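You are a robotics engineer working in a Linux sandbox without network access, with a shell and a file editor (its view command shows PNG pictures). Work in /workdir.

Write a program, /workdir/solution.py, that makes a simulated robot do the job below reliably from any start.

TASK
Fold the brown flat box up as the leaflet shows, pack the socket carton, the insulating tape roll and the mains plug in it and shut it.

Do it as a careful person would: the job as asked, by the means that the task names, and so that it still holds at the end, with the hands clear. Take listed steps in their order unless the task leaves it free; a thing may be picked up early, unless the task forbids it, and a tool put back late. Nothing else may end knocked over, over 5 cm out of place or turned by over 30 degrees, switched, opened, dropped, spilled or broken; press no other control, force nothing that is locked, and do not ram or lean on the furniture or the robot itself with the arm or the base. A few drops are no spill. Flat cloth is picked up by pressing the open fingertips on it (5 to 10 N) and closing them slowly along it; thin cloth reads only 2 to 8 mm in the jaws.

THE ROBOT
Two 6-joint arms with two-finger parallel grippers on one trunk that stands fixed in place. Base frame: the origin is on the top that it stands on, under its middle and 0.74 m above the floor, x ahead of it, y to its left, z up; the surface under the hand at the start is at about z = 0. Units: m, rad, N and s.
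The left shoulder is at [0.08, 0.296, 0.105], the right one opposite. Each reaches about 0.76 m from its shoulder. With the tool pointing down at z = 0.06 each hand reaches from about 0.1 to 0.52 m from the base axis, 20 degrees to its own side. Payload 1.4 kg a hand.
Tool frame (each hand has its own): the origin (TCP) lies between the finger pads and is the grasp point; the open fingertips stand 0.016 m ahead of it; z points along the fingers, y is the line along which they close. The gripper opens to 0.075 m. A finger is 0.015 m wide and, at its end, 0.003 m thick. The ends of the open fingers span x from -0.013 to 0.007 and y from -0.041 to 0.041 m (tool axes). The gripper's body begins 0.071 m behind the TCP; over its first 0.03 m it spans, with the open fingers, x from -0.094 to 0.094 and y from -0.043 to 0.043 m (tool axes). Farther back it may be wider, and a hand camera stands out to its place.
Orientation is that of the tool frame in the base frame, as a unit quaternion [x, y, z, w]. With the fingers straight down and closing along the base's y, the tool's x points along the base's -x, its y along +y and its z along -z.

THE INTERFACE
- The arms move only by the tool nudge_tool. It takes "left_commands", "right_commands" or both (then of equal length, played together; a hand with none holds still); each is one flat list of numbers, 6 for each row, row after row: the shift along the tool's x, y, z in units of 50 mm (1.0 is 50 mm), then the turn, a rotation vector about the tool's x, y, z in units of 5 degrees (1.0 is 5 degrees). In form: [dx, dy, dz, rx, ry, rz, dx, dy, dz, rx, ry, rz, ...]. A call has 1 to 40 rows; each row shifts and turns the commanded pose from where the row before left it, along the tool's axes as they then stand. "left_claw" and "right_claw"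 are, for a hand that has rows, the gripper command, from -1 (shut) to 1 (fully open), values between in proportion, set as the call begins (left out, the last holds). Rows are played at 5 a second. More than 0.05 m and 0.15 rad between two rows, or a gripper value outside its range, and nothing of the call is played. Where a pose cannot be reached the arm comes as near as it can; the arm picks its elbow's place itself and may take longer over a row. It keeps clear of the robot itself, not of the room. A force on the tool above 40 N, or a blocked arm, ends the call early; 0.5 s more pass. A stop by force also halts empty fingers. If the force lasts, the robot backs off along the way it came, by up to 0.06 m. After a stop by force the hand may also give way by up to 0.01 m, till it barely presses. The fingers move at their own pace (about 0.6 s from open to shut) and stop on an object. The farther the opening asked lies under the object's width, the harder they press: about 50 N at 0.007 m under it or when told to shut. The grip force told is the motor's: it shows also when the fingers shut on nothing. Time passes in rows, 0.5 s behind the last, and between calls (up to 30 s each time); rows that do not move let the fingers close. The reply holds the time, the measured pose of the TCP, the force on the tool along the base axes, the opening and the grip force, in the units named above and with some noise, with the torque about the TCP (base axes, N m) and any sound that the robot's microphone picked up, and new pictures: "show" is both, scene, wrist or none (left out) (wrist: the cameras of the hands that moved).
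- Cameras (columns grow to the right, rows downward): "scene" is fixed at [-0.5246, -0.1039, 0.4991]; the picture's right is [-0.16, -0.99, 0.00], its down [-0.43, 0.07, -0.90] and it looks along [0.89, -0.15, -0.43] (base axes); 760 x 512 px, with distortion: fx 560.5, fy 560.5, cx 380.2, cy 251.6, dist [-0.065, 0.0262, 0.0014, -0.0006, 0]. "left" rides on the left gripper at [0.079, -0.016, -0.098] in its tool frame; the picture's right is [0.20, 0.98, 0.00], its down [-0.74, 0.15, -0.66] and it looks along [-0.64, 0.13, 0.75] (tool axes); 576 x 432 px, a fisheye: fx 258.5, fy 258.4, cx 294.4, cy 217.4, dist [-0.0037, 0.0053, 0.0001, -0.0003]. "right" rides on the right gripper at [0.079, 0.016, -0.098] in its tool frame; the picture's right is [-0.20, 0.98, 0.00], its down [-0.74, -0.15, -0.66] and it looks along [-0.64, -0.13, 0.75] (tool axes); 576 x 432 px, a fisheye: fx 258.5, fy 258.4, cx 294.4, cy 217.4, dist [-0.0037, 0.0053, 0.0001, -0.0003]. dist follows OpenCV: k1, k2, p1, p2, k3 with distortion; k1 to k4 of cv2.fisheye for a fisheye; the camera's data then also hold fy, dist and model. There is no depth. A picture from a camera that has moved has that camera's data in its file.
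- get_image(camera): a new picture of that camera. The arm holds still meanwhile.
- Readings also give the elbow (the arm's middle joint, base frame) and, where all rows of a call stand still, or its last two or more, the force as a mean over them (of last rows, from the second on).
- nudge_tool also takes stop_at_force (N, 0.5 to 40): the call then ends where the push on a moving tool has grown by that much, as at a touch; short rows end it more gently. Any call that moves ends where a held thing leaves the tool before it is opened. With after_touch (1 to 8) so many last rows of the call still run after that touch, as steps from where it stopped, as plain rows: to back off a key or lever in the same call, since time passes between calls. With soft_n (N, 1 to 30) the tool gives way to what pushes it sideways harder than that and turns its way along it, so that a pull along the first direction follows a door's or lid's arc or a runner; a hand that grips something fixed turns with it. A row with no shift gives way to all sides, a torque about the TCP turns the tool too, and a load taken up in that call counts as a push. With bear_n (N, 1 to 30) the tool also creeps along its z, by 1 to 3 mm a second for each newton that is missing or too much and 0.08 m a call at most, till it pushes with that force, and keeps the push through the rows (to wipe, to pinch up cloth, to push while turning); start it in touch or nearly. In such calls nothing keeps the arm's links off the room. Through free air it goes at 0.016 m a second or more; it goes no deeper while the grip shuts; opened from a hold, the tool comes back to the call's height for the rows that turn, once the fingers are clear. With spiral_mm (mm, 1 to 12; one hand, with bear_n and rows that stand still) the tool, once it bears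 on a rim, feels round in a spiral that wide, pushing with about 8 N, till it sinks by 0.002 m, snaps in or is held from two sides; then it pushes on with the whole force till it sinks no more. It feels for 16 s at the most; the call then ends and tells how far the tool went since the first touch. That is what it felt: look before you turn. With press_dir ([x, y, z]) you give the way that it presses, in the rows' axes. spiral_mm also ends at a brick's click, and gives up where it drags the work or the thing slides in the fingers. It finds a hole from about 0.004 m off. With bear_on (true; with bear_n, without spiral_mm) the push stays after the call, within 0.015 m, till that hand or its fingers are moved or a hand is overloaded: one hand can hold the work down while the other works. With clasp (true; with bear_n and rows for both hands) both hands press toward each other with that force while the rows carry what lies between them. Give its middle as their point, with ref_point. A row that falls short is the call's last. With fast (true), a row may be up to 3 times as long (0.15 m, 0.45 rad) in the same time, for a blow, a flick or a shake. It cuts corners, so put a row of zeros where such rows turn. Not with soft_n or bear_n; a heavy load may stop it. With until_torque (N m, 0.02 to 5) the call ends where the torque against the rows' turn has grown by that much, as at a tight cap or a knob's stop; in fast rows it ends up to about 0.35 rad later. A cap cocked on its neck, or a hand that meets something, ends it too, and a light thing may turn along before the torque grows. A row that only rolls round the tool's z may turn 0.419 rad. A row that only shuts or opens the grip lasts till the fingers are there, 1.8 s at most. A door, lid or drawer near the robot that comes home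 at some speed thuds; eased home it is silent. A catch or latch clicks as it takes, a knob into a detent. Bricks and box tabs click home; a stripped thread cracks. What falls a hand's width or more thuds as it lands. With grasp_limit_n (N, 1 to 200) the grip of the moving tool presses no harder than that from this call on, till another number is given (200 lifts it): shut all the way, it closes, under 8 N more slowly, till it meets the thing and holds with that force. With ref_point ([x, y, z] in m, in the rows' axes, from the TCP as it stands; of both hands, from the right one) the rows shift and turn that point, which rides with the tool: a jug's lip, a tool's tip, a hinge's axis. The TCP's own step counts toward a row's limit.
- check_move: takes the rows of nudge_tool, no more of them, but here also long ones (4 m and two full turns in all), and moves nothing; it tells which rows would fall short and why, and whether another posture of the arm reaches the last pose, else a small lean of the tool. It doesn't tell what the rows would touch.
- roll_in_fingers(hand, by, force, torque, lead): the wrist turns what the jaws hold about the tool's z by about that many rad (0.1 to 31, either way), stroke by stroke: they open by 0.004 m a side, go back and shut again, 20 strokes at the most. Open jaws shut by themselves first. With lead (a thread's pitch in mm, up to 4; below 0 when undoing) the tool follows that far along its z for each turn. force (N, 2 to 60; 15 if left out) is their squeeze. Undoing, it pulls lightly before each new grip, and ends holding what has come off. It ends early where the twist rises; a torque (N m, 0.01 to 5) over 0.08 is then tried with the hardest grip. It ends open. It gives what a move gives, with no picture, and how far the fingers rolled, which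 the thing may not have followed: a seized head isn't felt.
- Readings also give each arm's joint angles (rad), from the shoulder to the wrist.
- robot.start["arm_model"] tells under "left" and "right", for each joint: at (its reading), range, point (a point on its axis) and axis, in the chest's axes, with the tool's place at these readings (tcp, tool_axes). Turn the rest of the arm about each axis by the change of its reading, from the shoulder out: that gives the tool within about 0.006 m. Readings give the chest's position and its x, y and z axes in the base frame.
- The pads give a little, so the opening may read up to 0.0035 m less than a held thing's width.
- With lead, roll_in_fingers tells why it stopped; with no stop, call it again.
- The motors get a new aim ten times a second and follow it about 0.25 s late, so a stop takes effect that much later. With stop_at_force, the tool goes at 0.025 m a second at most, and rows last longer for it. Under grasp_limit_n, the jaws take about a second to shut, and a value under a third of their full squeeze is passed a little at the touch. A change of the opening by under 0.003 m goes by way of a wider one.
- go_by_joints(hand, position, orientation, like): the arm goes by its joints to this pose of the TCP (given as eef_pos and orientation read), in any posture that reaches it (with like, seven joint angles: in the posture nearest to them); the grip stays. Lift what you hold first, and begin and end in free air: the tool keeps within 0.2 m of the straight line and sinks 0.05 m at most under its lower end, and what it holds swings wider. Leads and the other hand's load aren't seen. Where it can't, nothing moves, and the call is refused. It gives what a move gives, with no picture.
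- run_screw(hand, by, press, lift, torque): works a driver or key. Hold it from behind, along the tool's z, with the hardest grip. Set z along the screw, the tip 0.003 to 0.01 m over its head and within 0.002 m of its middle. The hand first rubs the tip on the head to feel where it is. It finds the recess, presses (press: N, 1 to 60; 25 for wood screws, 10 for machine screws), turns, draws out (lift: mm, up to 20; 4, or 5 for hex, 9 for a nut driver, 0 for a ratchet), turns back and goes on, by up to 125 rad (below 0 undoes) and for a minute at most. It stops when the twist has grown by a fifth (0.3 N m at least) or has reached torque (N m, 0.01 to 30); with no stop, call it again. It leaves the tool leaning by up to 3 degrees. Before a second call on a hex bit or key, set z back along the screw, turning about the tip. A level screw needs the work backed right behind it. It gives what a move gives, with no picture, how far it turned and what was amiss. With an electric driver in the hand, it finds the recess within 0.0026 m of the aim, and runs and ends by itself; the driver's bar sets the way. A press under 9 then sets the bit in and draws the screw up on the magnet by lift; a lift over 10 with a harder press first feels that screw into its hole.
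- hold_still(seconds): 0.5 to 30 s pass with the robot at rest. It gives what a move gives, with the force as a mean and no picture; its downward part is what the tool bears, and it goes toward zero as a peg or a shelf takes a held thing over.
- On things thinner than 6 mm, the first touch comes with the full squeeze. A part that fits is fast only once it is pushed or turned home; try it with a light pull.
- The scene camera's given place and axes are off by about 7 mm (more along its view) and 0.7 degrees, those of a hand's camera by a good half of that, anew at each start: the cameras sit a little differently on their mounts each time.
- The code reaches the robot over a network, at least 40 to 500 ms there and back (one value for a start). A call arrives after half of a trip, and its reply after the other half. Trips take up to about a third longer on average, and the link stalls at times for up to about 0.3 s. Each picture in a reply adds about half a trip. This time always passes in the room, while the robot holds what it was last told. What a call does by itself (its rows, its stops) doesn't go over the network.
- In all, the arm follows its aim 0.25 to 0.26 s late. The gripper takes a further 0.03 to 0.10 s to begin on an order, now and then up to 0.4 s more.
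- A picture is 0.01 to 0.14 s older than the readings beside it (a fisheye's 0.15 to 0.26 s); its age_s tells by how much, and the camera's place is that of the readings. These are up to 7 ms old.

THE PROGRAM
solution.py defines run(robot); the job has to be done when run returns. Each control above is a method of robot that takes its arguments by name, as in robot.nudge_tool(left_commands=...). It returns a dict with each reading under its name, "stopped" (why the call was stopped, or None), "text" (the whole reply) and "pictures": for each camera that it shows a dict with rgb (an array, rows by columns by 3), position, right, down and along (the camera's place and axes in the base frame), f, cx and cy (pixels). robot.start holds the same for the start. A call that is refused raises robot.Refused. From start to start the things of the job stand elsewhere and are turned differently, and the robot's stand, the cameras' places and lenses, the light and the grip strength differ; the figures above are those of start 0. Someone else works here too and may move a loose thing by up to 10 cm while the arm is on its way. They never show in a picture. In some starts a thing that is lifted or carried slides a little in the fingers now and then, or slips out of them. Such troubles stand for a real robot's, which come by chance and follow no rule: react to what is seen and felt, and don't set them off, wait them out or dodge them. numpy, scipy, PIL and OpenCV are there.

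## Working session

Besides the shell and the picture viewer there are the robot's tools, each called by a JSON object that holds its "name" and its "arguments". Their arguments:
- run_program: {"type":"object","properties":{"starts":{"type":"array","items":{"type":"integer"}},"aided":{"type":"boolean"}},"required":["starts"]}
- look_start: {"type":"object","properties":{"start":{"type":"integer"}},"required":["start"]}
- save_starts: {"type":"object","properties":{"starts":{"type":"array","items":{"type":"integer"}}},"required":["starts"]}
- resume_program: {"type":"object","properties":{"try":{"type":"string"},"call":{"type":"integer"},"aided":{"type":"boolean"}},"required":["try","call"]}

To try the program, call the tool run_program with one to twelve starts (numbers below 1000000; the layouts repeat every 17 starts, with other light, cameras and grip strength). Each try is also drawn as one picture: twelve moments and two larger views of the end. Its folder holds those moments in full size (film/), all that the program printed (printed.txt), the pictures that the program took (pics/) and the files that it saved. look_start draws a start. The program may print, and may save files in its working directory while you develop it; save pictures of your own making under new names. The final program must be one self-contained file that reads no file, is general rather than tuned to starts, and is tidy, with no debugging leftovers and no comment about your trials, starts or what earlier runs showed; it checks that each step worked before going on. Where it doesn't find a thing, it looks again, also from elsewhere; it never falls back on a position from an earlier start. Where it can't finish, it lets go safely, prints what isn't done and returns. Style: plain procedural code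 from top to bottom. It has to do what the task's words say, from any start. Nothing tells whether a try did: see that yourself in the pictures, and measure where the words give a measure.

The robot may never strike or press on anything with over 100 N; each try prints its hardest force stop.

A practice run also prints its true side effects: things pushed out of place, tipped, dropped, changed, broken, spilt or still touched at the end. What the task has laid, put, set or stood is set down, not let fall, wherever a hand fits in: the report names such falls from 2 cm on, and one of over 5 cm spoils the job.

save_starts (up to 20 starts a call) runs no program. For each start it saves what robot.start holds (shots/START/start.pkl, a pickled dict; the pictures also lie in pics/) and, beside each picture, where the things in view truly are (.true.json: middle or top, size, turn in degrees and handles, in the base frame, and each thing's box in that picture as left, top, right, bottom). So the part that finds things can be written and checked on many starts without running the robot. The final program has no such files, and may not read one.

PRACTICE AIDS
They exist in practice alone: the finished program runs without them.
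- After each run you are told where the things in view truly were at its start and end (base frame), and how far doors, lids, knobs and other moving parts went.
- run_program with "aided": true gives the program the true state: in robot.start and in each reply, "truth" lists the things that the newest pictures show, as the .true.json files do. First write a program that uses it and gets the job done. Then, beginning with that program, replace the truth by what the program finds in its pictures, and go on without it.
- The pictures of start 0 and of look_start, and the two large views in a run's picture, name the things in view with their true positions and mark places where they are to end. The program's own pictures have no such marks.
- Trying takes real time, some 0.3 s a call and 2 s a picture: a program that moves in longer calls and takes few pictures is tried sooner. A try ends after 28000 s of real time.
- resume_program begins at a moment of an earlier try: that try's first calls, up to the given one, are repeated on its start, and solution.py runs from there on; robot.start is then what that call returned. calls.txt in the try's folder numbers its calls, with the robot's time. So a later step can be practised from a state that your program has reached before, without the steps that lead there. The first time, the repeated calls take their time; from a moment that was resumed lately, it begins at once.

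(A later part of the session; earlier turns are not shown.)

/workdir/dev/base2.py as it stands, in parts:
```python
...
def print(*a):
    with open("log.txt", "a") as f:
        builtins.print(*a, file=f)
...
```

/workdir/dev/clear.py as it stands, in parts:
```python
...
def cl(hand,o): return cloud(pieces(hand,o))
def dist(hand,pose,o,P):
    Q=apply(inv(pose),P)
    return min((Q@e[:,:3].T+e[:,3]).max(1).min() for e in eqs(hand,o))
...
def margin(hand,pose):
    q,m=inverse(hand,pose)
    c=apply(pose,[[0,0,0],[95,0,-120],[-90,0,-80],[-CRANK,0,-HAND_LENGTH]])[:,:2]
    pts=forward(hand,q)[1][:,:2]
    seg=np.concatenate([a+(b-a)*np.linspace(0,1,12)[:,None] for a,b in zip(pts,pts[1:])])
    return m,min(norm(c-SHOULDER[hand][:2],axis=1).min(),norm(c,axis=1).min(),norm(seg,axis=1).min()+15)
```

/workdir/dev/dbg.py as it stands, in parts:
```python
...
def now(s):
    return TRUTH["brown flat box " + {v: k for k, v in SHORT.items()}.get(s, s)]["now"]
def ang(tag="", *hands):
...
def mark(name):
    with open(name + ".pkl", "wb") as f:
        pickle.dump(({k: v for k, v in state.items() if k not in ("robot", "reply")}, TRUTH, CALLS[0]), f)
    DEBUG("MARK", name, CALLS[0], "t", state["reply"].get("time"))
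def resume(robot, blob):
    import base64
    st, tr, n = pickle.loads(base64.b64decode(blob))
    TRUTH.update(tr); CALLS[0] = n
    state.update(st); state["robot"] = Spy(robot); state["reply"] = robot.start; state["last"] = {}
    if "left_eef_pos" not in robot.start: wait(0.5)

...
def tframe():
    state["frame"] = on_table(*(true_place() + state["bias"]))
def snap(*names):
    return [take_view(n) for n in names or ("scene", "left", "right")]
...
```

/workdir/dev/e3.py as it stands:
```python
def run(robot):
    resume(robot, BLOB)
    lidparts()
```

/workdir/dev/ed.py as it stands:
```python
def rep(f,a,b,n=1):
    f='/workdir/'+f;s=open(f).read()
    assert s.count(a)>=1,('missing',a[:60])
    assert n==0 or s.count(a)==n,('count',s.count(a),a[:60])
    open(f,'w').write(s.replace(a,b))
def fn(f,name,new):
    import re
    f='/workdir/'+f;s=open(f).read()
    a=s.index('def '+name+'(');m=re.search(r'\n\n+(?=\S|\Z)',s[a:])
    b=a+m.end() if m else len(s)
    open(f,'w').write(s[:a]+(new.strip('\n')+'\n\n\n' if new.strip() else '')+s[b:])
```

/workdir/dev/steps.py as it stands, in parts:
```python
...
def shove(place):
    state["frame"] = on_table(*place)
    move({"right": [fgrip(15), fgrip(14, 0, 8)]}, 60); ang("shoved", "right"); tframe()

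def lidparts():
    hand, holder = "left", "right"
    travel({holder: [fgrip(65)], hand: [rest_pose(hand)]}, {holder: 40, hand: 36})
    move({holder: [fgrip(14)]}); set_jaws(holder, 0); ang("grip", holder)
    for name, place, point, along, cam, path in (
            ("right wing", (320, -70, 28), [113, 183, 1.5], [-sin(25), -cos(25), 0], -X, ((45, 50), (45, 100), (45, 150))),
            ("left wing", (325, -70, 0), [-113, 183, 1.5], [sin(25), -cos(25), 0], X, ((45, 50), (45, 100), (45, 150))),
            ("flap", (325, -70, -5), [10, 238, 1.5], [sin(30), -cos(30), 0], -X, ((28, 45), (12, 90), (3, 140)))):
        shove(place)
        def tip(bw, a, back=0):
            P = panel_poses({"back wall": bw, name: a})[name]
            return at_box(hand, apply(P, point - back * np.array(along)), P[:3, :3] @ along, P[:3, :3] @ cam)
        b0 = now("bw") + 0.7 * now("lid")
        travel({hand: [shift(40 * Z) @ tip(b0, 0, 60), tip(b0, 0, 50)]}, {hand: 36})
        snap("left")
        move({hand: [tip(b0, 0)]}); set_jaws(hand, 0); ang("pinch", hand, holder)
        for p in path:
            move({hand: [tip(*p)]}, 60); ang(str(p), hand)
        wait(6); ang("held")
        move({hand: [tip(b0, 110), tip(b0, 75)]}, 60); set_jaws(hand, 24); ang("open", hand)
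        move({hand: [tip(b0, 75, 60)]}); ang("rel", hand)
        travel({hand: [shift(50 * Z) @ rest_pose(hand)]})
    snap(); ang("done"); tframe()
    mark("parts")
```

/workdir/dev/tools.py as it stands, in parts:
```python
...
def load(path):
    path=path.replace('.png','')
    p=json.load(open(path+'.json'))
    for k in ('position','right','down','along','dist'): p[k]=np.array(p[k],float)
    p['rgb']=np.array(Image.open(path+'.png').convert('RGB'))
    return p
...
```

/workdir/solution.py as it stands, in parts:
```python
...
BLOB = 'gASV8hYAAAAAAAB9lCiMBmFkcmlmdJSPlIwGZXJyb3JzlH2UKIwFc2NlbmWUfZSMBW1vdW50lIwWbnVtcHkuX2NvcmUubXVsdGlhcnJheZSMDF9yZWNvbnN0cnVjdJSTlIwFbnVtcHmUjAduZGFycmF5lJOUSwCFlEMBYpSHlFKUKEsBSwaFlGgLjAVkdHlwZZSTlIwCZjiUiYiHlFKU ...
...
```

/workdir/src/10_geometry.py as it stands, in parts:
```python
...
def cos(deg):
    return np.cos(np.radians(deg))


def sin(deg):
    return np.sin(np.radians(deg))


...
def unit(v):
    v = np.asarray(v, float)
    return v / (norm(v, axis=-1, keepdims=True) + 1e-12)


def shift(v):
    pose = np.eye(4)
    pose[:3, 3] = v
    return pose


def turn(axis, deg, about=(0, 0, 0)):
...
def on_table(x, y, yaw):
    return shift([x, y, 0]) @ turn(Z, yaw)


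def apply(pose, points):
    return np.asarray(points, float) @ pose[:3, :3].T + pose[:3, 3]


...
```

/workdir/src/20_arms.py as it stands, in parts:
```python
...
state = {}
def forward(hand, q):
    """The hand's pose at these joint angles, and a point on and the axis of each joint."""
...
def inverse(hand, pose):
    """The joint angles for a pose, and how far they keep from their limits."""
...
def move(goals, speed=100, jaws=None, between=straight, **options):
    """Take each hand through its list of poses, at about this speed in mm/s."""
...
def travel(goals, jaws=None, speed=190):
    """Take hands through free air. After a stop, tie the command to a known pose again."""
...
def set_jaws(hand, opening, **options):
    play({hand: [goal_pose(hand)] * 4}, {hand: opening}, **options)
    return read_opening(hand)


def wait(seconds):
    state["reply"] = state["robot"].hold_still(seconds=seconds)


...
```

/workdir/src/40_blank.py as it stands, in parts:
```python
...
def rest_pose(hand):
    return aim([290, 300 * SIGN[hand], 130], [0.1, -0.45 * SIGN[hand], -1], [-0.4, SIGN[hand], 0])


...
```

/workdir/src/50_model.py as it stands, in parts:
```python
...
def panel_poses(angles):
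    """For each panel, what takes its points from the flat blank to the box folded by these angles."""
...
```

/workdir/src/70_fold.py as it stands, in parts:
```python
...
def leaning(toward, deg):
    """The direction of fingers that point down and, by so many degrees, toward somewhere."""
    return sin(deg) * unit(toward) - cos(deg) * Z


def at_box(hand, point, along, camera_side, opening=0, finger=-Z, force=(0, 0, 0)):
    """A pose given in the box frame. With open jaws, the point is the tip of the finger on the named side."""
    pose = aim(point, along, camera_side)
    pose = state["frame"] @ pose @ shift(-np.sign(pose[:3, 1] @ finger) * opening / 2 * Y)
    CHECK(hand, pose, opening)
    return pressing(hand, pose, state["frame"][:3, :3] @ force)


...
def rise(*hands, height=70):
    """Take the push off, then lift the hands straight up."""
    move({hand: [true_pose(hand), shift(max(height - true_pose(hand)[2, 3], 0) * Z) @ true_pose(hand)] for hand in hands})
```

```bash
cd /workdir && ./lg 039 && cat dev/ed.py dev/pv.py dev/lib.py dev/clear.py dev/tools.py
```

```text
== 039_start2
230 grip r[-20 -58 15.8] F[1 1 -0] o8.5 | Ls=89 Rs=89 Lf=90 Rf=90? Lb=88 Rb=88 fw=90 wt=84 iw=96 bw=34 ([0.278, -0.107, 0.002], 0.0, 0)
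231 shoved r[-22 -58 15.3] F[-1 -1 7] o8.5 |  ([0.319, -0.071, 0.002], 27.0, 0)
235 pinch l[112 163 67.8] F[2 0 0] o1.9 r[-20 -58 15.3] F[-3 0 7] o8.5 |  
236 (45, 50) l[104 134 99.6] F[-1 1 -1] o1.9 | lid=3 Rw=48 ([0.319, -0.07, 0.002], 27.0, 0)
237 (45, 100) l[82 129 104.3] F[-1 0 -2] o1.9 | Rw=99 
238 (45, 150) l[63 138 95.7] F[2 -5 4] o1.9 | bw=42 Rw=149 
239 held |  
241 open l[93 148 90.8] F[-2 2 -1] o24.2 | lid=-1 Rw=76 
242 rel l[98 177 137.6] F[-1 0 -2] o24.2 | bw=34 
   ! 243 [('left hand out of reach, approached as far as the arm can', 'row 6 (row 6: joint 4 at its end (1 is at the shoulder); short by 0.005 m and 0.017 rad)')]
def rep(f,a,b,n=1):
    f='/workdir/'+f;s=open(f).read()
    assert s.count(a)>=1,('missing',a[:60])
    assert n==0 or s.count(a)==n,('count',s.count(a),a[:60])
    open(f,'w').write(s.replace(a,b))
def fn(f,name,new):
    import re
    f='/workdir/'+f;s=open(f).read()
    a=s.index('def '+name+'(');m=re.search(r'\n\n+(?=\S|\Z)',s[a:])
    b=a+m.end() if m else len(s)
    open(f,'w').write(s[:a]+(new.strip('\n')+'\n\n\n' if new.strip() else '')+s[b:])
exec(open('/workdir/dev/lib.py').read())
run=rundir(sys.argv[1]); n=int(sys.argv[2]) if len(sys.argv)>2 else 3
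fs=sorted(glob.glob(run+'/pics/*.png'),key=lambda p:int(os.path.basename(p).split('_')[0]))
if len(sys.argv)>3: fs=[f for f in fs if any(k in os.path.basename(f) for k in sys.argv[3].split(','))]
fs=fs[-n:]; print([os.path.basename(f) for f in fs])
sheet([np.array(Image.open(f).convert('RGB')) for f in fs],min(n,3 if n<10 else 4),w=500 if n<10 else 400)
import glob,pickle,sys,json,time,os
from PIL import Image
for f in sorted(glob.glob('/workdir/src/[1-8]*.py')): exec(compile(open(f).read(),f,'exec'))
np.set_printoptions(precision=2,suppress=True,linewidth=200)
def DEBUG(*a): print(*a)
state.update({"errors":unpack_errors(np.zeros(42)),"command":{h:np.eye(4) for h in HANDS}})
def rundir(run): return glob.glob('/workdir/runs/%s*'%run)[0] if not os.path.isdir('/workdir/runs/%s'%run) else '/workdir/runs/%s'%run
def views_of(run,calls=None):
    run=rundir(run);out=[]
    with open(run+'/views.pkl','rb') as f:
        while True:
            try: out.append(pickle.load(f))
            except EOFError: break
    files=sorted(glob.glob(run+'/pics/*.png'),key=lambda p:int(os.path.basename(p).split('_')[0]))
    for v in out[::-1]:
        v['file']=files.pop() if v['call'] else '%s/pics/000_%s.png'%(run,v['name'])
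        assert v['name'] in os.path.basename(v['file'])
    out=[v for v in out if calls is None or v['call'] in calls]
    for v in out:
        v['raw']=np.array(Image.open(v['file']).convert('RGB'))
        v['rgb']=cv2.GaussianBlur(v['raw'].astype(np.float32),(0,0),0.7)
    return out
def load_state(run,name):
    st,tr,n=pickle.load(open(rundir(run)+'/'+name+'.pkl','rb'));state.update(st);return tr
def tplace(tr):
    b=tr['brown flat box'];return np.array([1000*b['centre'][0],1000*b['centre'][1],b['yaw']])
def save(im,n='a'): Image.fromarray(np.asarray(im).astype(np.uint8)).save(f'/workdir/v/{n}.png')
def sheet(ims,cols=3,w=None,n='a'):
    w=w or 1500//cols;h=max(int(i.shape[0]*w/i.shape[1]) for i in ims)
    out=np.zeros((h*-(-len(ims)//cols),w*cols,3),np.uint8)
    for k,i in enumerate(ims):
        i=cv2.resize(np.ascontiguousarray(i).astype(np.uint8),(w,int(i.shape[0]*w/i.shape[1])),interpolation=cv2.INTER_AREA if w<i.shape[1] else cv2.INTER_CUBIC)
        out[k//cols*h:k//cols*h+i.shape[0],k%cols*w:k%cols*w+w]=i
    save(out,n)
exec(open('/workdir/dev/lib.py').read())
s=open('/workdir/dev/dbg.py').read()
exec(s[s.index('from scipy.spatial import ConvexHull'):s.rindex('def CHECK')])
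import functools
@functools.lru_cache(None)
def eqs(hand,o): return [ConvexHull(p).equations for p in pieces(hand,o)]
@functools.lru_cache(None)
def cl(hand,o): return cloud(pieces(hand,o))
def dist(hand,pose,o,P):
    Q=apply(inv(pose),P)
    return min((Q@e[:,:3].T+e[:,3]).max(1).min() for e in eqs(hand,o))
PTS={}
for n,(_,_,_,c) in PANELS.items():
    c=np.array(c,np.float32);g=np.mgrid[c[:,0].min():c[:,0].max():6,c[:,1].min():c[:,1].max():6].reshape(2,-1).T
    g=g[[cv2.pointPolygonTest(c,(float(x),float(y)),False)>=0 for x,y in g]]
    g=np.r_[g,edge_points(c,3)[0],c];PTS[n]=np.c_[g,np.full(len(g),1.5)]
def boxpts(frame,angles,skip=()):
    P=panel_poses(angles);return np.concatenate([apply(frame@P[n],PTS[n]) for n in PANELS if n not in skip])
TRAY={n:90 for n in PANELS if n not in("floor","back wall","lid","flap","left wing","right wing")}
def margin(hand,pose):
    q,m=inverse(hand,pose)
    c=apply(pose,[[0,0,0],[95,0,-120],[-90,0,-80],[-CRANK,0,-HAND_LENGTH]])[:,:2]
    pts=forward(hand,q)[1][:,:2]
    seg=np.concatenate([a+(b-a)*np.linspace(0,1,12)[:,None] for a,b in zip(pts,pts[1:])])
    return m,min(norm(c-SHOULDER[hand][:2],axis=1).min(),norm(c,axis=1).min(),norm(seg,axis=1).min()+15)
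import sys,json,pickle,glob,os
sys.path.insert(0,'/workdir/dev')
from base0 import *
from PIL import Image
def load(path):
    path=path.replace('.png','')
    p=json.load(open(path+'.json'))
    for k in ('position','right','down','along','dist'): p[k]=np.array(p[k],float)
    p['rgb']=np.array(Image.open(path+'.png').convert('RGB'))
    return p
def rect(p,o,ex,ey,w,h,res):
    X,Y=np.meshgrid(np.arange(0,w,res),np.arange(0,h,res))
    P=np.array(o)+X.ravel()[:,None]*np.array(ex)+Y.ravel()[:,None]*np.array(ey)
    uv=project(p,P).astype(np.float32).reshape(*X.shape,2)
    return cv2.remap(p['rgb'],uv[...,0],uv[...,1],cv2.INTER_CUBIC)
def save(im,n='a'): Image.fromarray(im).save(f'/workdir/v/{n}.png')
def grid(im,x0,y0,res,step=0.01,lab=0.02,sx=1,sy=1):
    im=im.copy(); o=im.copy()
    h,w=im.shape[:2]
    for i in range(int(w*res/step)+1):
        u=int(round(i*step/res)); cv2.line(o,(u,0),(u,h),(255,0,0),1)
    for i in range(int(h*res/step)+1):
        u=int(round(i*step/res)); cv2.line(o,(0,u),(w,u),(255,0,0),1)
    im=cv2.addWeighted(im,0.75,o,0.25,0)
    for i in range(int(w*res/lab)+1):
        cv2.putText(im,'%d'%round((x0+sx*i*lab)*1000),(int(i*lab/res)+1,12),0,0.38,(255,255,0),1)
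    for i in range(1,int(h*res/lab)+1):
        cv2.putText(im,'%d'%round((y0+sy*i*lab)*1000),(1,int(i*lab/res)-1),0,0.38,(255,255,0),1)
    return im
def gamma(im,g=0.5): return (255*(im/255.)**g).astype(np.uint8)
def truth_of(s):
    T={}
    for c in ['scene','left','right']:
        for t in json.load(open(f'/workdir/shots/{s}/pics/000_{c}.true.json'))['things']: T[t['name']]=t
    return T
def start_of(s): return pickle.load(open(f'/workdir/shots/{s}/start.pkl','rb'))
def data(run=None):
    run=run or sorted(glob.glob('/workdir/runs/*'))[-1]
    if isinstance(run,int): run=glob.glob('/workdir/runs/%03d_*'%run)[0]
    out=[]
    with open(run+'/data.pkl','rb') as f:
        while True:
            try: out.append(pickle.load(f))
            except EOFError: return out
exec(open('/workdir/dev/kin.py').read())
def pose_of(r, h):
    return np.array(r[h + "_eef_pos"]), Rot.from_quat(r[h + "_orientation"]).as_matrix()
```

```bash
cd /workdir && python3 - <<'E'
import json,glob
f=sorted(glob.glob('shots/2/pics/*scene*.true.json'))
print(f)
for t in json.load(open(f[0])) if isinstance(json.load(open(f[0])),list) else json.load(open(f[0])).items(): print(t)
E
```

```text
['shots/2/pics/000_scene.true.json']
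('time_s', 0.0)
('things', [{'name': 'brown flat box', 'centre': [0.275, -0.038, 0.002], 'size': [0.183, 0.123, 0.003], 'yaw': 93.0, 'tilt': 0, 'foot_top_z': [0.0, 0.003], 'box': [363, 247, 435, 324]}, {'name': 'socket carton', 'centre': [0.197, -0.431, 0.013], 'size': [0.056, 0.034, 0.026], 'yaw': -90.0, 'tilt': 0, 'foot_top_z': [0.0, 0.026], 'box': [350, 159, 364, 170]}, {'name': 'brown flat box inside', 'top': [0.273, -0.038, 0.003], 'size': [0.156, 0.086], 'yaw': 93.0}, {'name': 'insulating tape roll', 'centre': [0.09, 0.14, 0.009], 'size': [0.057, 0.057, 0.017], 'yaw': -172.0, 'tilt': 0, 'foot_top_z': [0.0, 0.017], 'box': [477, 295, 499, 317]}, {'name': 'mains plug', 'centre': [0.232, 0.222, 0.01], 'size': [0.051, 0.036, 0.02], 'yaw': 81.0, 'tilt': 0, 'foot_top_z': [0.0, 0.02], 'box': [453, 349, 469, 369]}, {'name': 'brown flat box left front ear', 'centre': [0.367, -0.147, 0.002], 'handles': [[0.389, -0.137, 0.002]], 'moves': 'turns', 'axis': [0.05, -1.0, 0.0], 'pivot': [0.339, -0.149, 0.002], 'now': -0.0, 'shut_open': [90.0, 0.0], 'box': [341, 258, 364, 280]}, {'name': 'brown flat box left side', 'centre': [0.28, -0.152, 0.002], 'moves': 'turns', 'axis': [-1.0, -0.05, 0.0], 'pivot': [0.279, -0.129, 0.002], 'now': 0.0, 'shut_open': [90.0, 0.0], 'box': [356, 235, 399, 269]}, {'name': 'brown flat box right front ear', 'centre': [0.356, 0.081, 0.002], 'handles': [[0.378, 0.077, 0.002]], 'moves': 'turns', 'axis': [0.05, -1.0, 0.0], 'pivot': [0.327, 0.08, 0.002], 'now': -0.0, 'shut_open': [90.0, 0.0], 'box': [383, 325, 408, 346]}, {'name': 'brown flat box left back ear', 'centre': [0.197, -0.155, 0.002], 'handles': [[0.177, -0.147, 0.002]], 'moves': 'turns', 'axis': [-0.05, 1.0, 0.0], 'pivot': [0.222, -0.155, 0.002], 'now': 0.0, 'shut_open': [90.0, 0.0], 'box': [390, 229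, 412, 247]}, {'name': 'brown flat box right side', 'centre': [0.269, 0.076, 0.002], 'moves': 'turns', 'axis': [1.0, 0.05, 0.0], 'pivot': [0.27, 0.054, 0.002], 'now': 0.0, 'shut_open': [90.0, 0.0], 'box': [400, 301, 444, 338]}, {'name': 'brown flat box wall top', 'centre': [0.385, -0.032, 0.002], 'moves': 'turns', 'axis': [0.05, -1.0, 0.0], 'pivot': [0.381, -0.032, 0.002], 'now': -0.0, 'shut_open': [90.0, 0.0], 'box': [349, 280, 384, 334]}, {'name': 'brown flat box inner wall', 'centre': [0.41, -0.031, 0.002], 'handles': [[0.424, -0.03, 0.002]], 'moves': 'turns', 'axis': [0.05, -1.0, 0.0], 'pivot': [0.388, -0.032, 0.002], 'now': -0.0, 'shut_open': [90.0, 0.0], 'box': [337, 280, 383, 341]}, {'name': 'brown flat box front wall', 'centre': [0.359, -0.033, 0.002], 'moves': 'turns', 'axis': [0.05, -1.0, 0.0], 'pivot': [0.336, -0.035, 0.002], 'now': -0.0, 'shut_open': [90.0, 0.0], 'box': [350, 270, 399, 334]}, {'name': 'brown flat box right back ear', 'centre': [0.186, 0.072, 0.002], 'handles': [[0.167, 0.067, 0.002]], 'moves': 'turns', 'axis': [-0.05, 1.0, 0.0], 'pivot': [0.211, 0.074, 0.002], 'now': 0.0, 'shut_open': [90.0, 0.0], 'box': [435, 291, 456, 313]}, {'name': 'brown flat box left lid wing', 'centre': [0.114, -0.149, 0.002], 'handles': [[0.104, -0.162, 0.002]], 'moves': 'turns', 'axis': [-1.0, -0.05, 0.0], 'pivot': [0.116, -0.132, 0.002], 'now': 0.0, 'shut_open': [90.0, 0.0], 'box': [414, 213, 443, 239]}, {'name': 'brown flat box back wall', 'centre': [0.191, -0.042, 0.002], 'moves': 'turns', 'axis': [-0.05, 1.0, 0.0], 'pivot': [0.213, -0.041, 0.002], 'now': -0.0, 'shut_open': [90.0, 0.0], 'box': [400, 239, 449, 300]}])
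```

```bash
cd /workdir/dev && python3 - <<'E'
from ed import *
rep('dev/steps.py',"travel({hand: [shift(50 * Z) @ rest_pose(hand)]})","mark(name.replace(' ', '_'))")
E
cd .. && ./mk dev/e3.py runs/038_start2/back.pkl && echo ok
```

```text
ok
```

{"name": "resume_program", "arguments": {"try": "038_start2", "call": 227, "aided": true}}

```text
start 2: the program ran to its end; ended at 470 s after 42 calls; force stops 0; side effects: spares box front is still touched; spares box inner is still touched; spares box flap is still touched; picture: runs/040_start2/film.png
truly, at the start (base frame, m): brown flat box middle [0.275, -0.038, 0.002], turned 93.0 degrees; socket carton middle [0.197, -0.431, 0.013], turned -90.0 degrees; brown flat box inside top [0.273, -0.038, 0.003], turned 93.0 degrees; insulating tape roll middle [0.09, 0.14, 0.009], turned -172.0 degrees; mains plug middle [0.232, 0.222, 0.01], turned 81.0 degrees; brown flat box left front ear middle [0.367, -0.147, 0.002], turned to -0.0 degrees (shut 90.0, open 0.0); brown flat box left side middle [0.28, -0.152, 0.002], turned to 0.0 degrees (shut 90.0, open 0.0); brown flat box right front ear middle [0.356, 0.081, 0.002], turned to -0.0 degrees (shut 90.0, open 0.0); brown flat box left back ear middle [0.197, -0.155, 0.002], turned to 0.0 degrees (shut 90.0, open 0.0); brown flat box right side middle [0.269, 0.076, 0.002], turned to 0.0 degrees (shut 90.0, open 0.0); brown flat box wall top middle [0.385, -0.032, 0.002], turned to -0.0 degrees (shut 90.0, open 0.0); brown flat box inner wall middle [0.41, -0.031, 0.002], turned to -0.0 degrees (shut 90.0, open 0.0); brown flat box front wall middle [0.359, -0.033, 0.002], turned to -0.0 degrees (shut 90.0, open 0.0); brown flat box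 right back ear middle [0.186, 0.072, 0.002], turned to 0.0 degrees (shut 90.0, open 0.0); brown flat box left lid wing middle [0.114, -0.149, 0.002], turned to 0.0 degrees (shut 90.0, open 0.0); brown flat box back wall middle [0.191, -0.042, 0.002], turned to -0.0 degrees (shut 90.0, open 0.0)
truly, at the end (base frame, m): brown flat box middle [0.325, -0.068, 0.002], turned -5.0 degrees; socket carton middle [0.197, -0.431, 0.013], turned -90.0 degrees; brown flat box inside top [0.325, -0.067, 0.003], turned -5.0 degrees; insulating tape roll middle [0.098, 0.199, 0.009], turned -125.0 degrees; mains plug middle [0.268, 0.225, 0.01], turned 90.0 degrees; brown flat box inner wall middle [0.321, -0.123, 0.025], turned to 96.3 degrees (shut 90.0, open 0.0); brown flat box front wall middle [0.32, -0.13, 0.024], turned to 89.8 degrees (shut 90.0, open 0.0); brown flat box lid flap middle [0.342, 0.132, 0.073], turned to 97.4 degrees (shut 90.0, open 0.0); brown flat box wall top middle [0.321, -0.126, 0.047], turned to 84.3 degrees (shut 90.0, open 0.0); brown flat box left front ear middle [0.257, -0.121, 0.025], turned to 89.6 degrees (shut 90.0, open 0.0); brown flat box lid middle [0.338, 0.088, 0.037], turned to 0.8 degrees (shut 90.0, open 0.0); brown flat box right front ear middle [0.384, -0.132, 0.025], turned to 89.6 degrees (shut 90.0, open 0.0); brown flat box left side middle [0.234, -0.061, 0.024], turned to 88.9 degrees (shut 90.0, open 0.0); brown flat box right lid wing middle [0.429, 0.077, 0.053], turned to 76.4 degrees (shut 90.0, open 0.0); brown flat box left lid wing middle [0.247, 0.092, 0.053], turned to 75.3 degrees (shut 90.0, open 0.0); brown flat box back wall middle [0.332, 0.014, 0.009], turned to 19.9 degrees (shut 90.0, open 0.0)
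truly, parts that move: brown flat box left front ear turns from 90 (shut) to 0 (open) degrees: -0 at the start, -0 to 89.6 on the way, 89.6 at the end; brown flat box left side turns from 90 (shut) to 0 (open) degrees: 0 at the start, 0 to 89 on the way, 88.9 at the end; brown flat box right front ear turns from 90 (shut) to 0 (open) degrees: -0 at the start, -0 to 89.6 on the way, 89.6 at the end; brown flat box left back ear turns from 90 (shut) to 0 (open) degrees: 0 at the start, 0 to 87.7 on the way, 87.6 at the end; brown flat box right side turns from 90 (shut) to 0 (open) degrees: 0 at the start, 0 to 89 on the way, 88.9 at the end; brown flat box wall top turns from 90 (shut) to 0 (open) degrees: -0 at the start, -0 to 84.3 on the way, 84.3 at the end; brown flat box inner wall turns from 90 (shut) to 0 (open) degrees: -0 at the start, -0 to 96.3 on the way, 96.3 at the end; brown flat box front wall turns from 90 (shut) to 0 (open) degrees: -0 at the start, -0 to 89.9 on the way, 89.8 at the end
```

```bash
cd /workdir && ./lg
```

```text
== 040_start2
230 grip r[-20 -58 15.2] F[-0 -0 2] o8.7 | Ls=89 Rs=89 Lf=90 Rf=90? Lb=88 Rb=88 fw=90 wt=84 iw=96 bw=34 ([0.278, -0.107, 0.002], 0.0, 0)
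231 shoved r[-22 -58 15.4] F[4 -1 7] o8.7 |  ([0.32, -0.071, 0.002], 27.0, 0)
235 pinch l[112 163 68.1] F[1 0 0] o2.0 r[-20 -58 15.2] F[-1 -0 8] o8.7 |  
236 (45, 50) l[104 133 100.4] F[6 -2 1] o1.9 | lid=2 Rw=48 ([0.32, -0.07, 0.002], 27.0, 0)
237 (45, 100) l[82 129 104.5] F[2 -4 2] o1.9 | Rw=98 
238 (45, 150) l[63 138 95.5] F[1 -4 4] o1.9 | bw=43 Rw=149 
239 held |  
241 open l[93 148 90.7] F[-1 2 -1] o24.2 | lid=-1 Rw=76 
242 rel l[98 178 137.9] F[3 -2 -0] o24.2 | bw=34 
MARK right_wing 242 t 417.3
243 shoved r[-19 -57 15.1] F[6 4 11] o8.7 |  ([0.324, -0.066, 0.002], 1.0, 0)
   ? left [-138.  208.   98.] unreachable [ 1.5  -1.6   2.91  0.83  1.96 -1.61]
   ? left [-134.  201.   93.] unreachable [ 1.42 -1.56  2.94  0.75  1.89 -1.65]
   ? left [-113.  163.   68.] unreachable [ 1.24 -1.2   3.07  0.23  1.74 -1.74]
247 pinch l[-114 162 67.8] F[1 3 1] o2.1 r[-19 -61 15.1] F[4 1 9] o8.7 |  
248 (45, 50) l[-104 134 99.9] F[-1 6 -4] o2.1 | bw=42 lid=3 Lw=48 ([0.325, -0.068, 0.002], 1.0, 0)
249 (45, 100) l[-83 130 104.6] F[-3 1 -1] o2.1 | Lw=99 
250 (45, 150) l[-65 138 96.4] F[-10 4 -1] o2.1 | Lw=149 
251 held |  
253 open l[-93 148 89.6] F[-0 0 -1] o24.3 | bw=33 lid=-0 Lw=75 
254 rel l[-100 179 138.7] F[-1 -2 -2] o24.3 |  
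MARK left_wing 254 t 446.1
255 shoved r[-19 -58 14.9] F[3 1 9] o8.7 |  ([0.325, -0.068, 0.002], -5.0, 0)
259 pinch l[10 209 98.9] F[-2 0 1] o2.1 r[-18 -61 15.0] F[2 3 9] o8.7 |  
260 (28, 45) l[11 205 96.7] F[0 -0 -0] o2.1 | lid=2 fl=42 
261 (12, 90) l[11 212 54.8] F[-3 5 -1] o2.1 | fl=88 
262 (3, 140) l[10 205 23.2] F[-0 4 1] o2.1 | bw=3 lid=0 fl=137 
263 held |  
   ? left [ 10. 180.  99.] unreachable [0.97 0.64 1.33 1.56 2.54 0.83]
   ! 264 [('left hand out of reach, approached as far as the arm can', 'row 5 (row 5: the arm would meet the other arm; short by 0.011 m and 0.0 rad)')]
265 open l[11 195 67.9] F[-1 1 -1] o23.9 | bw=19 fl=106 
   ! 266 [('left hand out of reach, approached as far as the arm can', 'row 1 (row 1: the arm would meet the other arm; short by 0.011 m and 0.052 rad)')]
266 rel l[7 193 76.9] F[-1 0 -1] o23.9 | fl=97 
MARK flap 266 t 470.1
269 done |  
MARK parts 269 t 470.1
```

```bash
cd /workdir && python3 dev/pv.py 040 3
```

```text
['318_scene.png', '319_left.png', '320_right.png']
```

View /workdir/v/a.png

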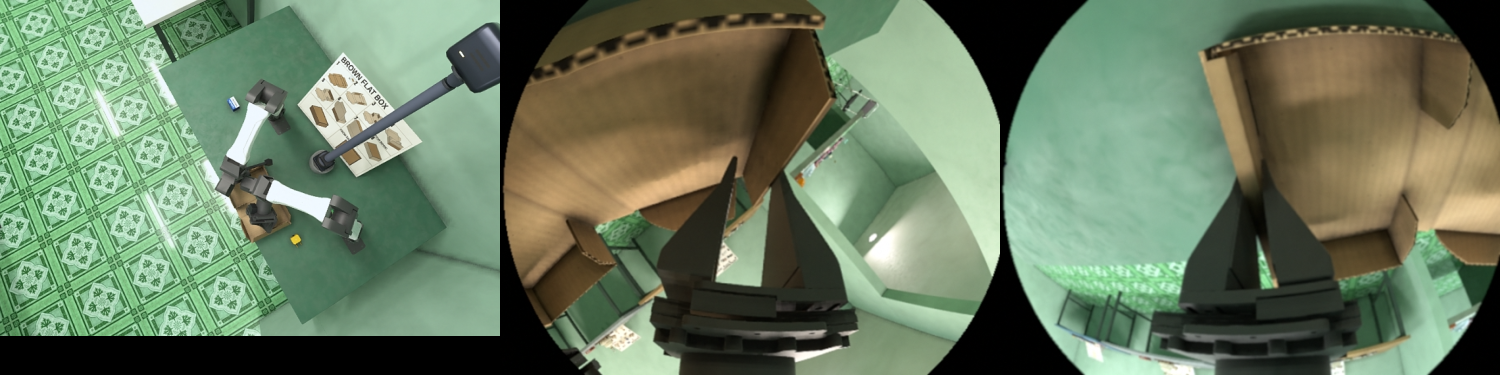

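```bash
cd /workdir && cat >> dev/clear.py <<'E'
def armpts(hand,pose,o=0):
    q=inverse(hand,pose)[0];pts=forward(hand,q)[1]
    seg=np.concatenate([a+(b-a)*np.linspace(0,1,10)[:,None] for a,b in zip(pts[2:4],pts[3:5])])
    return apply(pose,cl(hand,o)[::3]),seg
def armgap(L,R,oL=0,oR=0):
    from scipy.spatial.distance import cdist
    a,sa=armpts("left",L,oL);b,sb=armpts("right",R,oR)
    return min(dist("left",L,oL,b),dist("right",R,oR,a),cdist(a,sb).min()-35,cdist(b,sa).min()-35,cdist(sa,sb).min()-70)
def CHECK(*a): pass
E
cat > dev/t6.py <<'E'
exec(open('/workdir/dev/clear.py').read())
def R(lean,x=-20): return at_box("right",[x,-58,14],leaning(X,lean),-X)
def L(name,point,along,cam,bw,lid,a,back=0):
    P=panel_poses({"back wall":bw,"lid":lid,name:a})[name]
    return at_box("left",apply(P,point-back*np.array(along)),P[:3,:3]@along,P[:3,:3]@cam)
state["frame"]=on_table(325,-68,-5)
for p in ((3,0,140),(19,0,125),(34,0,110)):
    l=L("flap",[10,238,1.5],[sin(30),-cos(30),0],-X,*p);print(p,armgap(l,R(0)),margin("left",l))
for place in ((325,-70,-5),(300,-70,-5),(300,-70,15),(280,-100,0),(320,-40,15)):
  state["frame"]=on_table(*place)
  for tilt in (30,45):
    for lean in (30,45):
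        out=[]
        for p in ((34,0,0,50),(34,0,0),(3,0,145),(3,35,100),(3,75,62),(3,90,55),(30,35,70),(30,35,70,50)):
            l=L("flap",[30,238,1.5],[sin(tilt),-cos(tilt),0],-X,*p);out.append("%3.0f/%5.2f"%(armgap(l,R(lean)),margin("left",l)[0]))
        print(place,tilt,lean,np.round(margin("right",R(lean)),2),*out)
E
python3 dev/t6.py
```

```text
(3, 0, 140) 32.89781995338434 (np.float64(0.35192535480320974), np.float64(231.51194590252388))
(19, 0, 125) 31.331224322400587 (np.float64(0.1511710424604018), np.float64(226.84660117432))
(34, 0, 110) 12.815981543046803 (np.float64(-0.058353159715198055), np.float64(218.34447509565476))
(325, -70, -5) 30 30 [  0.75 194.86] 165/ 0.61 135/ 0.69  17/ 0.26  41/ 0.15  -3/-0.44 -32/-0.76  28/-0.23   7/-0.68
(325, -70, -5) 30 45 [  0.56 186.53] 160/ 0.61 147/ 0.69  20/ 0.26  40/ 0.15  27/-0.44   7/-0.76  47/-0.23  37/-0.68
(325, -70, -5) 45 30 [  0.75 194.86] 151/ 0.39 144/ 0.41  31/ 0.35  43/ 0.46 -14/ 0.11 -55/-0.30  21/ 0.25   8/-0.07
(325, -70, -5) 45 45 [  0.56 186.53] 151/ 0.39 142/ 0.41  37/ 0.35  47/ 0.46  13/ 0.11 -17/-0.30  41/ 0.25  27/-0.07
(300, -70, -5) 30 30 [  0.7  175.16] 165/ 0.60 135/ 0.60  15/ 0.21  41/ 0.11  -4/-0.42 -32/-0.81  27/-0.24   6/-0.61
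(300, -70, -5) 30 45 [  0.53 167.3 ] 160/ 0.60 147/ 0.60  17/ 0.21  40/ 0.11  27/-0.42   9/-0.81  47/-0.24  34/-0.61
(300, -70, -5) 45 30 [  0.7  175.16] 151/ 0.34 144/ 0.34  31/ 0.36  43/ 0.46 -14/ 0.02 -55/-0.36  21/ 0.16   7/-0.15
(300, -70, -5) 45 45 [  0.53 167.3 ] 151/ 0.34 142/ 0.34  37/ 0.36  47/ 0.46  11/ 0.02 -19/-0.36  41/ 0.16  24/-0.15
(300, -70, 15) 30 30 [  0.65 164.54] 165/ 0.31 135/ 0.23 -13/-0.19  39/-0.29   2/-0.92 -24/-1.01  31/-0.65  16/-0.97
(300, -70, 15) 30 45 [  0.39 157.01] 160/ 0.31 147/ 0.23 -11/-0.19  40/-0.29  30/-0.92  14/-1.01  47/-0.65  47/-0.97
(300, -70, 15) 45 30 [  0.65 164.54] 151/ 0.11 144/ 0.12   8/-0.08  21/-0.18 -20/-0.62 -50/-1.00  14/-0.47  -5/-0.79
(300, -70, 15) 45 45 [  0.39 157.01] 151/ 0.11 142/ 0.12   3/-0.08  47/-0.18  18/-0.62 -14/-1.00  41/-0.47  34/-0.79
(280, -100, 0) 30 30 [  0.56 153.29] 165/ 0.45 135/ 0.41  -3/-0.07  41/-0.15  -0/-0.79 -28/-0.91  29/-0.55  11/-0.84
(280, -100, 0) 30 45 [  0.37 149.88] 160/ 0.45 147/ 0.41   4/-0.07  40/-0.15  31/-0.79  11/-0.91  47/-0.55  44/-0.84
(280, -100, 0) 45 30 [  0.56 153.29] 151/ 0.22 144/ 0.21  26/ 0.19  43/ 0.11 -14/-0.37 -51/-0.84  22/-0.21   4/-0.52
(280, -100, 0) 45 45 [  0.37 149.88] 151/ 0.22 142/ 0.21  18/ 0.19  47/ 0.11  14/-0.37 -19/-0.84  41/-0.21  28/-0.52
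(320, -40, 15) 30 30 [  0.77 200.56] 165/ 0.36 135/ 0.27 -10/-0.09  41/-0.19   1/-0.69 -24/-0.98  31/-0.51  12/-0.94
(320, -40, 15) 30 45 [  0.51 193.06] 160/ 0.36 147/ 0.27  -6/-0.09  40/-0.19  27/-0.69  12/-0.98  47/-0.51  39/-0.94
(320, -40, 15) 45 30 [  0.77 200.56] 151/ 0.15 144/ 0.13  13/ 0.05  29/-0.05 -16/-0.45 -54/-0.96  19/-0.33  -3/-0.60
(320, -40, 15) 45 45 [  0.51 193.06] 151/ 0.15 142/ 0.13   7/ 0.05  47/-0.05  18/-0.45 -11/-0.96  41/-0.33  34/-0.60
```

```bash
cd /workdir/dev && python3 - <<'E'
from ed import *
fn('dev/steps.py','fgrip','''
def fgrip(z, tilt=0, f=0):
    T = turn(X, tilt, (0, -63, 0))
    return at_box("right", apply(T, [-20, -58, z]), T[:3, :3] @ leaning(X, 30), -X, force=-f * Z)
''')
fn('dev/steps.py','lidparts','''
def lidparts():
    hand, holder = "left", "right"
    travel({holder: [fgrip(65)], hand: [rest_pose(hand)]}, {holder: 40, hand: 36})
    move({holder: [fgrip(14)]}); set_jaws(holder, 0); ang("grip", holder)
    for name, place, point, along, cam, path, holds, out in (
            ("right wing", (320, -70, 28), [113, 183, 1.5], [-sin(25), -cos(25), 0], -X, ((45, 50), (45, 100), (45, 158)), 1, ((38, 110), (35, 85))),
            ("left wing", (325, -85, -5), [-113, 183, 1.5], [sin(25), -cos(25), 0], X, ((45, 50), (45, 100), (45, 158)), 2, ((38, 110), (35, 85))),
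            ("flap", (325, -70, -5), [30, 238, 1.5], [sin(40), -cos(40), 0], -X, ((28, 45), (12, 90), (3, 148)), 2, ((8, 110), (28, 80)))):
        shove(place)
        def tip(bw, a, back=0):
            P = panel_poses({"back wall": bw, name: a})[name]
            return at_box(hand, apply(P, point - back * np.array(along)), P[:3, :3] @ along, P[:3, :3] @ cam)
        b0 = now("bw") + 0.7 * now("lid")
        travel({hand: [shift(40 * Z) @ tip(b0, 0, 60), tip(b0, 0, 50)]}, {hand: 36})
        snap("left")
        move({hand: [tip(b0, 0)]}); set_jaws(hand, 0); ang("pinch", hand, holder)
        move({hand: [tip(*p) for p in path]}, 60); ang("top", hand)
        for _ in range(holds): wait(30)
        ang("held")
        move({hand: [tip(*p) for p in out]}, 60); set_jaws(hand, 24); ang("open", hand)
        move({hand: [tip(*out[-1], 55)]}); ang("rel", hand)
    travel({hand: [at_box(hand, [0, 300, 140], leaning(X - Y, 40), -X)]})
    snap(); ang("done"); tframe()
    mark("parts")
''')
E
cd .. && ./mk dev/e3.py runs/038_start2/back.pkl && echo ok
```

```text
ok
```

{"name": "resume_program", "arguments": {"try": "038_start2", "call": 227, "aided": true}}

```text
start 2: the program ran to its end; ended at 604 s after 40 calls; force stops 0; side effects: spares box front is still touched; spares box inner is still touched; picture: runs/041_start2/film.png
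truly, at the start (base frame, m): brown flat box middle [0.275, -0.038, 0.002], turned 93.0 degrees; socket carton middle [0.197, -0.431, 0.013], turned -90.0 degrees; brown flat box inside top [0.273, -0.038, 0.003], turned 93.0 degrees; insulating tape roll middle [0.09, 0.14, 0.009], turned -172.0 degrees; mains plug middle [0.232, 0.222, 0.01], turned 81.0 degrees; brown flat box left front ear middle [0.367, -0.147, 0.002], turned to -0.0 degrees (shut 90.0, open 0.0); brown flat box left side middle [0.28, -0.152, 0.002], turned to 0.0 degrees (shut 90.0, open 0.0); brown flat box right front ear middle [0.356, 0.081, 0.002], turned to -0.0 degrees (shut 90.0, open 0.0); brown flat box left back ear middle [0.197, -0.155, 0.002], turned to 0.0 degrees (shut 90.0, open 0.0); brown flat box right side middle [0.269, 0.076, 0.002], turned to 0.0 degrees (shut 90.0, open 0.0); brown flat box wall top middle [0.385, -0.032, 0.002], turned to -0.0 degrees (shut 90.0, open 0.0); brown flat box inner wall middle [0.41, -0.031, 0.002], turned to -0.0 degrees (shut 90.0, open 0.0); brown flat box front wall middle [0.359, -0.033, 0.002], turned to -0.0 degrees (shut 90.0, open 0.0); brown flat box right back ear middle [0.186, 0.072, 0.002], turned to 0.0 degrees (shut 90.0, open 0.0); brown flat box left lid wing middle [0.114, -0.149, 0.002], turned to 0.0 degrees (shut 90.0, open 0.0); brown flat box back wall middle [0.191, -0.042, 0.002], turned to -0.0 degrees (shut 90.0, open 0.0)
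truly, at the end (base frame, m): brown flat box middle [0.328, -0.072, 0.002], turned -6.0 degrees; socket carton middle [0.197, -0.431, 0.013], turned -90.0 degrees; brown flat box inside top [0.328, -0.07, 0.003], turned -6.0 degrees; insulating tape roll middle [0.098, 0.199, 0.009], turned -125.0 degrees; mains plug middle [0.268, 0.225, 0.01], turned 90.0 degrees; brown flat box inner wall middle [0.323, -0.126, 0.025], turned to 96.8 degrees (shut 90.0, open 0.0); brown flat box front wall middle [0.322, -0.133, 0.024], turned to 90.0 degrees (shut 90.0, open 0.0); brown flat box wall top middle [0.322, -0.129, 0.047], turned to 83.8 degrees (shut 90.0, open 0.0); brown flat box left side middle [0.237, -0.062, 0.024], turned to 88.9 degrees (shut 90.0, open 0.0); brown flat box right front ear middle [0.385, -0.136, 0.025], turned to 89.6 degrees (shut 90.0, open 0.0); brown flat box left back ear middle [0.268, -0.006, 0.024], turned to 87.5 degrees (shut 90.0, open 0.0); brown flat box lid flap middle [0.351, 0.158, 0.051], turned to -1.1 degrees (shut 90.0, open 0.0); brown flat box right side middle [0.42, -0.081, 0.024], turned to 88.9 degrees (shut 90.0, open 0.0); brown flat box back wall middle [0.337, 0.011, 0.009], turned to 18.3 degrees (shut 90.0, open 0.0); brown flat box right back ear middle [0.4, -0.02, 0.024], turned to 88.3 degrees (shut 90.0, open 0.0); brown flat box lid middle [0.344, 0.086, 0.031], turned to -2.4 degrees (shut 90.0, open 0.0)
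truly, parts that move: brown flat box left front ear turns from 90 (shut) to 0 (open) degrees: -0 at the start, -0 to 89.6 on the way, 89.6 at the end; brown flat box left side turns from 90 (shut) to 0 (open) degrees: 0 at the start, 0 to 89 on the way, 88.9 at the end; brown flat box right front ear turns from 90 (shut) to 0 (open) degrees: -0 at the start, -0 to 89.6 on the way, 89.6 at the end; brown flat box left back ear turns from 90 (shut) to 0 (open) degrees: 0 at the start, 0 to 87.7 on the way, 87.5 at the end; brown flat box right side turns from 90 (shut) to 0 (open) degrees: 0 at the start, 0 to 89 on the way, 88.9 at the end; brown flat box wall top turns from 90 (shut) to 0 (open) degrees: -0 at the start, -0 to 84.1 on the way, 83.8 at the end; brown flat box inner wall turns from 90 (shut) to 0 (open) degrees: -0 at the start, -0 to 96.8 on the way, 96.8 at the end; brown flat box front wall turns from 90 (shut) to 0 (open) degrees: -0 at the start, -0 to 90 on the way, 90 at the end
```

```bash
cd /workdir && ./lg; python3 dev/pv.py 041 3
```

```text
== 041_start2
230 grip r[-20 -59 14.7] F[0 1 0] o8.6 | Ls=89 Rs=89 Lf=90 Rf=90? Lb=88 Rb=88 fw=90 wt=84 iw=97 bw=34 ([0.278, -0.108, 0.002], 0.0, 0)
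231 shoved r[-22 -59 14.2] F[-7 1 6] o8.5 |  ([0.319, -0.07, 0.002], 28.0, 0)
235 pinch l[112 163 69.0] F[2 1 0] o1.8 r[-21 -59 14.2] F[-4 0 9] o8.5 |  
236 top l[63 141 94.2] F[2 -3 3] o2.1 | bw=42 lid=2 Rw=156 fl=-14 
237 held |  
239 open l[88 146 93.1] F[-1 -1 -0] o24.0 | lid=-0 Rw=86 fl=-1 ([0.32, -0.07, 0.002], 28.0, 0)
240 rel l[90 173 137.7] F[-1 -0 -2] o24.0 | bw=35 
241 shoved r[-17 -57 14.0] F[-3 -3 5] o8.6 |  ([0.328, -0.082, 0.002], -5.0, 0)
   ? left [-138.  206.  102.] unreachable [ 0.69 -1.45  2.89  0.72  1.19 -2.1 ]
   ? left [-134.  198.   97.] unreachable [ 0.75 -1.41  2.92  0.64  1.24 -2.07]
   ? left [-113.  161.   71.] unreachable [ 0.91 -1.04  3.03  0.14  1.37 -1.98]
245 pinch l[-114 160 71.3] F[0 2 1] o1.8 r[-20 -59 14.3] F[1 -1 7] o8.6 | lid=-3 
246 top l[-64 142 95.0] F[3 -0 2] o1.8 | bw=42 lid=2 Lw=155 fl=-7 ([0.329, -0.083, 0.002], -5.0, 0)
248 held |  ([0.329, -0.084, 0.002], -5.0, 0)
250 open l[-90 146 92.5] F[2 -0 1] o24.2 | lid=-0 Lw=86 fl=-1 ([0.329, -0.083, 0.002], -5.0, 0)
251 rel l[-92 172 138.4] F[2 -1 -1] o24.2 |  
252 shoved r[-19 -61 13.7] F[-1 -4 8] o8.5 |  ([0.328, -0.073, 0.002], -6.0, 0)
256 pinch l[29 192 118.7] F[-2 0 -0] o0.2 r[-21 -58 13.8] F[-0 -3 8] o8.5 | bw=35? ([0.328, -0.072, 0.002], -6.0, 0)
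   ! 257 [('left hand out of reach, approached as far as the arm can', 'row 15 (row 15: the arm would meet the other arm; short by 0.008 m and 0.122 rad)')]
257 top l[29 209 34.5] F[-1 2 -0] o0.2 | bw=12 lid=-3 
259 held |  
261 open l[30 196 89.9] F[0 -1 -1] o23.8 |  
262 rel l[-5 183 130.4] F[4 -4 2] o23.8 |  
267 done | bw=18 
MARK parts 267 t 603.9
['319_scene.png', '320_left.png', '321_right.png']
```

```bash
cd /workdir/dev && python3 - <<'E'
from ed import *
rep('dev/steps.py','''        b0 = now("bw") + 0.7 * now("lid")
''','''        b0 = 34
''')
rep('dev/steps.py','(45, 158)), 2,','(45, 158)), 1,')
rep('dev/steps.py','(3, 148)), 2, ((8, 110), (28, 80))','(2, 142)), 1, ((8, 110), (14, 80))')
open('steps.py','a').write('''

def lidtip(bw, lid, lean, lift=0, r=98, push=0, x=0, down=0):
    P = panel_poses({"back wall": bw, "lid": lid})["lid"]
    return at_box("left", apply(P, [x, 106.5 + r, lift]), unit(leaning(-Y, lean) + 0.25 * X * sin(bw + lid)), -X, force=push * P[:3, 2] - down * Z)

def shut1():
    hand, holder = "left", "right"
    move({holder: [fgrip(14)]}); set_jaws(holder, 40); rise(holder)
    hold = lambda z, f=0, g=0: at_box(holder, [0, -59, z], leaning(Y, 45), -X, force=(0, g, -f))
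    travel({holder: [hold(80)], hand: [lidtip(0, 0, 55, 80, 175)]}, {holder: 0, hand: 0})
    move({holder: [hold(50), hold(48.5, 25)]}, 60); ang("hold", holder)
    move({hand: [lidtip(0, 0, 55, 8, 165), lidtip(0, 0, 55, 8, 100)]}); ang("under", hand)
    mark("shut0")
    for bw, lid, lean, push, g in ((30, 0, 55, 1, 0), (60, 3, 55, 1, 2), (88, 10, 55, 2, 4), (90, 25, 50, 3, 5), (90, 38, 40, 3, 4), (90, 48, 30, 3, 2), (90, 60, 25, 3, 0)):
        move({hand: [lidtip(bw, lid, lean, -1, 98, push)], holder: [hold(48.5, 25, g)]}, 60); ang(str((bw, lid)), hand, holder)
    snap(); ang("seen")
    mark("shut1")
''')
open('e3.py','w').write('''
def run(robot):
    resume(robot, BLOB)
    lidparts()
    shut1()
''')
E
cd .. && ./mk dev/e3.py runs/038_start2/back.pkl && echo ok
```

```text
ok
```

{"name": "resume_program", "arguments": {"try": "038_start2", "call": 227, "aided": true}}

```text
start 2: the program ran to its end; ended at 563 s after 54 calls; force stops 0; side effects: spares box back is still touched; spares box front is still touched; picture: runs/042_start2/film.png
truly, at the start (base frame, m): brown flat box middle [0.275, -0.038, 0.002], turned 93.0 degrees; socket carton middle [0.197, -0.431, 0.013], turned -90.0 degrees; brown flat box inside top [0.273, -0.038, 0.003], turned 93.0 degrees; insulating tape roll middle [0.09, 0.14, 0.009], turned -172.0 degrees; mains plug middle [0.232, 0.222, 0.01], turned 81.0 degrees; brown flat box left front ear middle [0.367, -0.147, 0.002], turned to -0.0 degrees (shut 90.0, open 0.0); brown flat box left side middle [0.28, -0.152, 0.002], turned to 0.0 degrees (shut 90.0, open 0.0); brown flat box right front ear middle [0.356, 0.081, 0.002], turned to -0.0 degrees (shut 90.0, open 0.0); brown flat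 box left back ear middle [0.197, -0.155, 0.002], turned to 0.0 degrees (shut 90.0, open 0.0); brown flat box right side middle [0.269, 0.076, 0.002], turned to 0.0 degrees (shut 90.0, open 0.0); brown flat box wall top middle [0.385, -0.032, 0.002], turned to -0.0 degrees (shut 90.0, open 0.0); brown flat box inner wall middle [0.41, -0.031, 0.002], turned to -0.0 degrees (shut 90.0, open 0.0); brown flat box front wall middle [0.359, -0.033, 0.002], turned to -0.0 degrees (shut 90.0, open 0.0); brown flat box right back ear middle [0.186, 0.072, 0.002], turned to 0.0 degrees (shut 90.0, open 0.0); brown flat box left lid wing middle [0.114, -0.149, 0.002], turned to 0.0 degrees (shut 90.0, open 0.0); brown flat box back wall middle [0.191, -0.042, 0.002], turned to -0.0 degrees (shut 90.0, open 0.0)
truly, at the end (base frame, m): brown flat box middle [0.328, -0.101, 0.044], turned -7.0 degrees; socket carton middle [0.197, -0.431, 0.013], turned -90.0 degrees; brown flat box inside top [0.328, -0.101, 0.046], turned -7.0 degrees; insulating tape roll middle [0.098, 0.199, 0.009], turned -125.0 degrees; mains plug middle [0.268, 0.225, 0.01], turned 90.0 degrees; brown flat box front wall middle [0.321, -0.161, 0.017], turned to 90.5 degrees (shut 90.0, open 0.0); brown flat box wall top middle [0.319, -0.174, 0.036], turned to 83.0 degrees (shut 90.0, open 0.0); brown flat box inner wall middle [0.321, -0.156, 0.023], turned to 96.0 degrees (shut 90.0, open 0.0); brown flat box back wall middle [0.331, -0.073, 0.103], turned to 90.6 degrees (shut 90.0, open 0.0); brown flat box left front ear middle [0.258, -0.151, 0.02], turned to 90.3 degrees (shut 90.0, open 0.0); brown flat box lid middle [0.325, -0.129, 0.158], turned to 0.7 degrees (shut 90.0, open 0.0); brown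 flat box left back ear middle [0.265, -0.069, 0.1], turned to 91.6 degrees (shut 90.0, open 0.0); brown flat box right back ear middle [0.397, -0.084, 0.1], turned to 91.7 degrees (shut 90.0, open 0.0); brown flat box left lid wing middle [0.235, -0.132, 0.149], turned to 85.7 degrees (shut 90.0, open 0.0); brown flat box left side middle [0.235, -0.106, 0.06], turned to 88.9 degrees (shut 90.0, open 0.0); brown flat box right lid wing middle [0.411, -0.153, 0.149], turned to 86.0 degrees (shut 90.0, open 0.0)
truly, parts that move: brown flat box left front ear turns from 90 (shut) to 0 (open) degrees: -0 at the start, -0 to 90.3 on the way, 90.3 at the end; brown flat box left side turns from 90 (shut) to 0 (open) degrees: 0 at the start, 0 to 89 on the way, 88.9 at the end; brown flat box right front ear turns from 90 (shut) to 0 (open) degrees: -0 at the start, -0 to 90.2 on the way, 90.2 at the end; brown flat box left back ear turns from 90 (shut) to 0 (open) degrees: 0 at the start, 0 to 91.6 on the way, 91.6 at the end; brown flat box right side turns from 90 (shut) to 0 (open) degrees: 0 at the start, 0 to 89 on the way, 88.9 at the end; brown flat box wall top turns from 90 (shut) to 0 (open) degrees: -0 at the start, -0 to 84.1 on the way, 83 at the end; brown flat box inner wall turns from 90 (shut) to 0 (open) degrees: -0 at the start, -0 to 96.7 on the way, 96 at the end; brown flat box front wall turns from 90 (shut) to 0 (open) degrees: -0 at the start, -0 to 90.5 on the way, 90.5 at the end
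```

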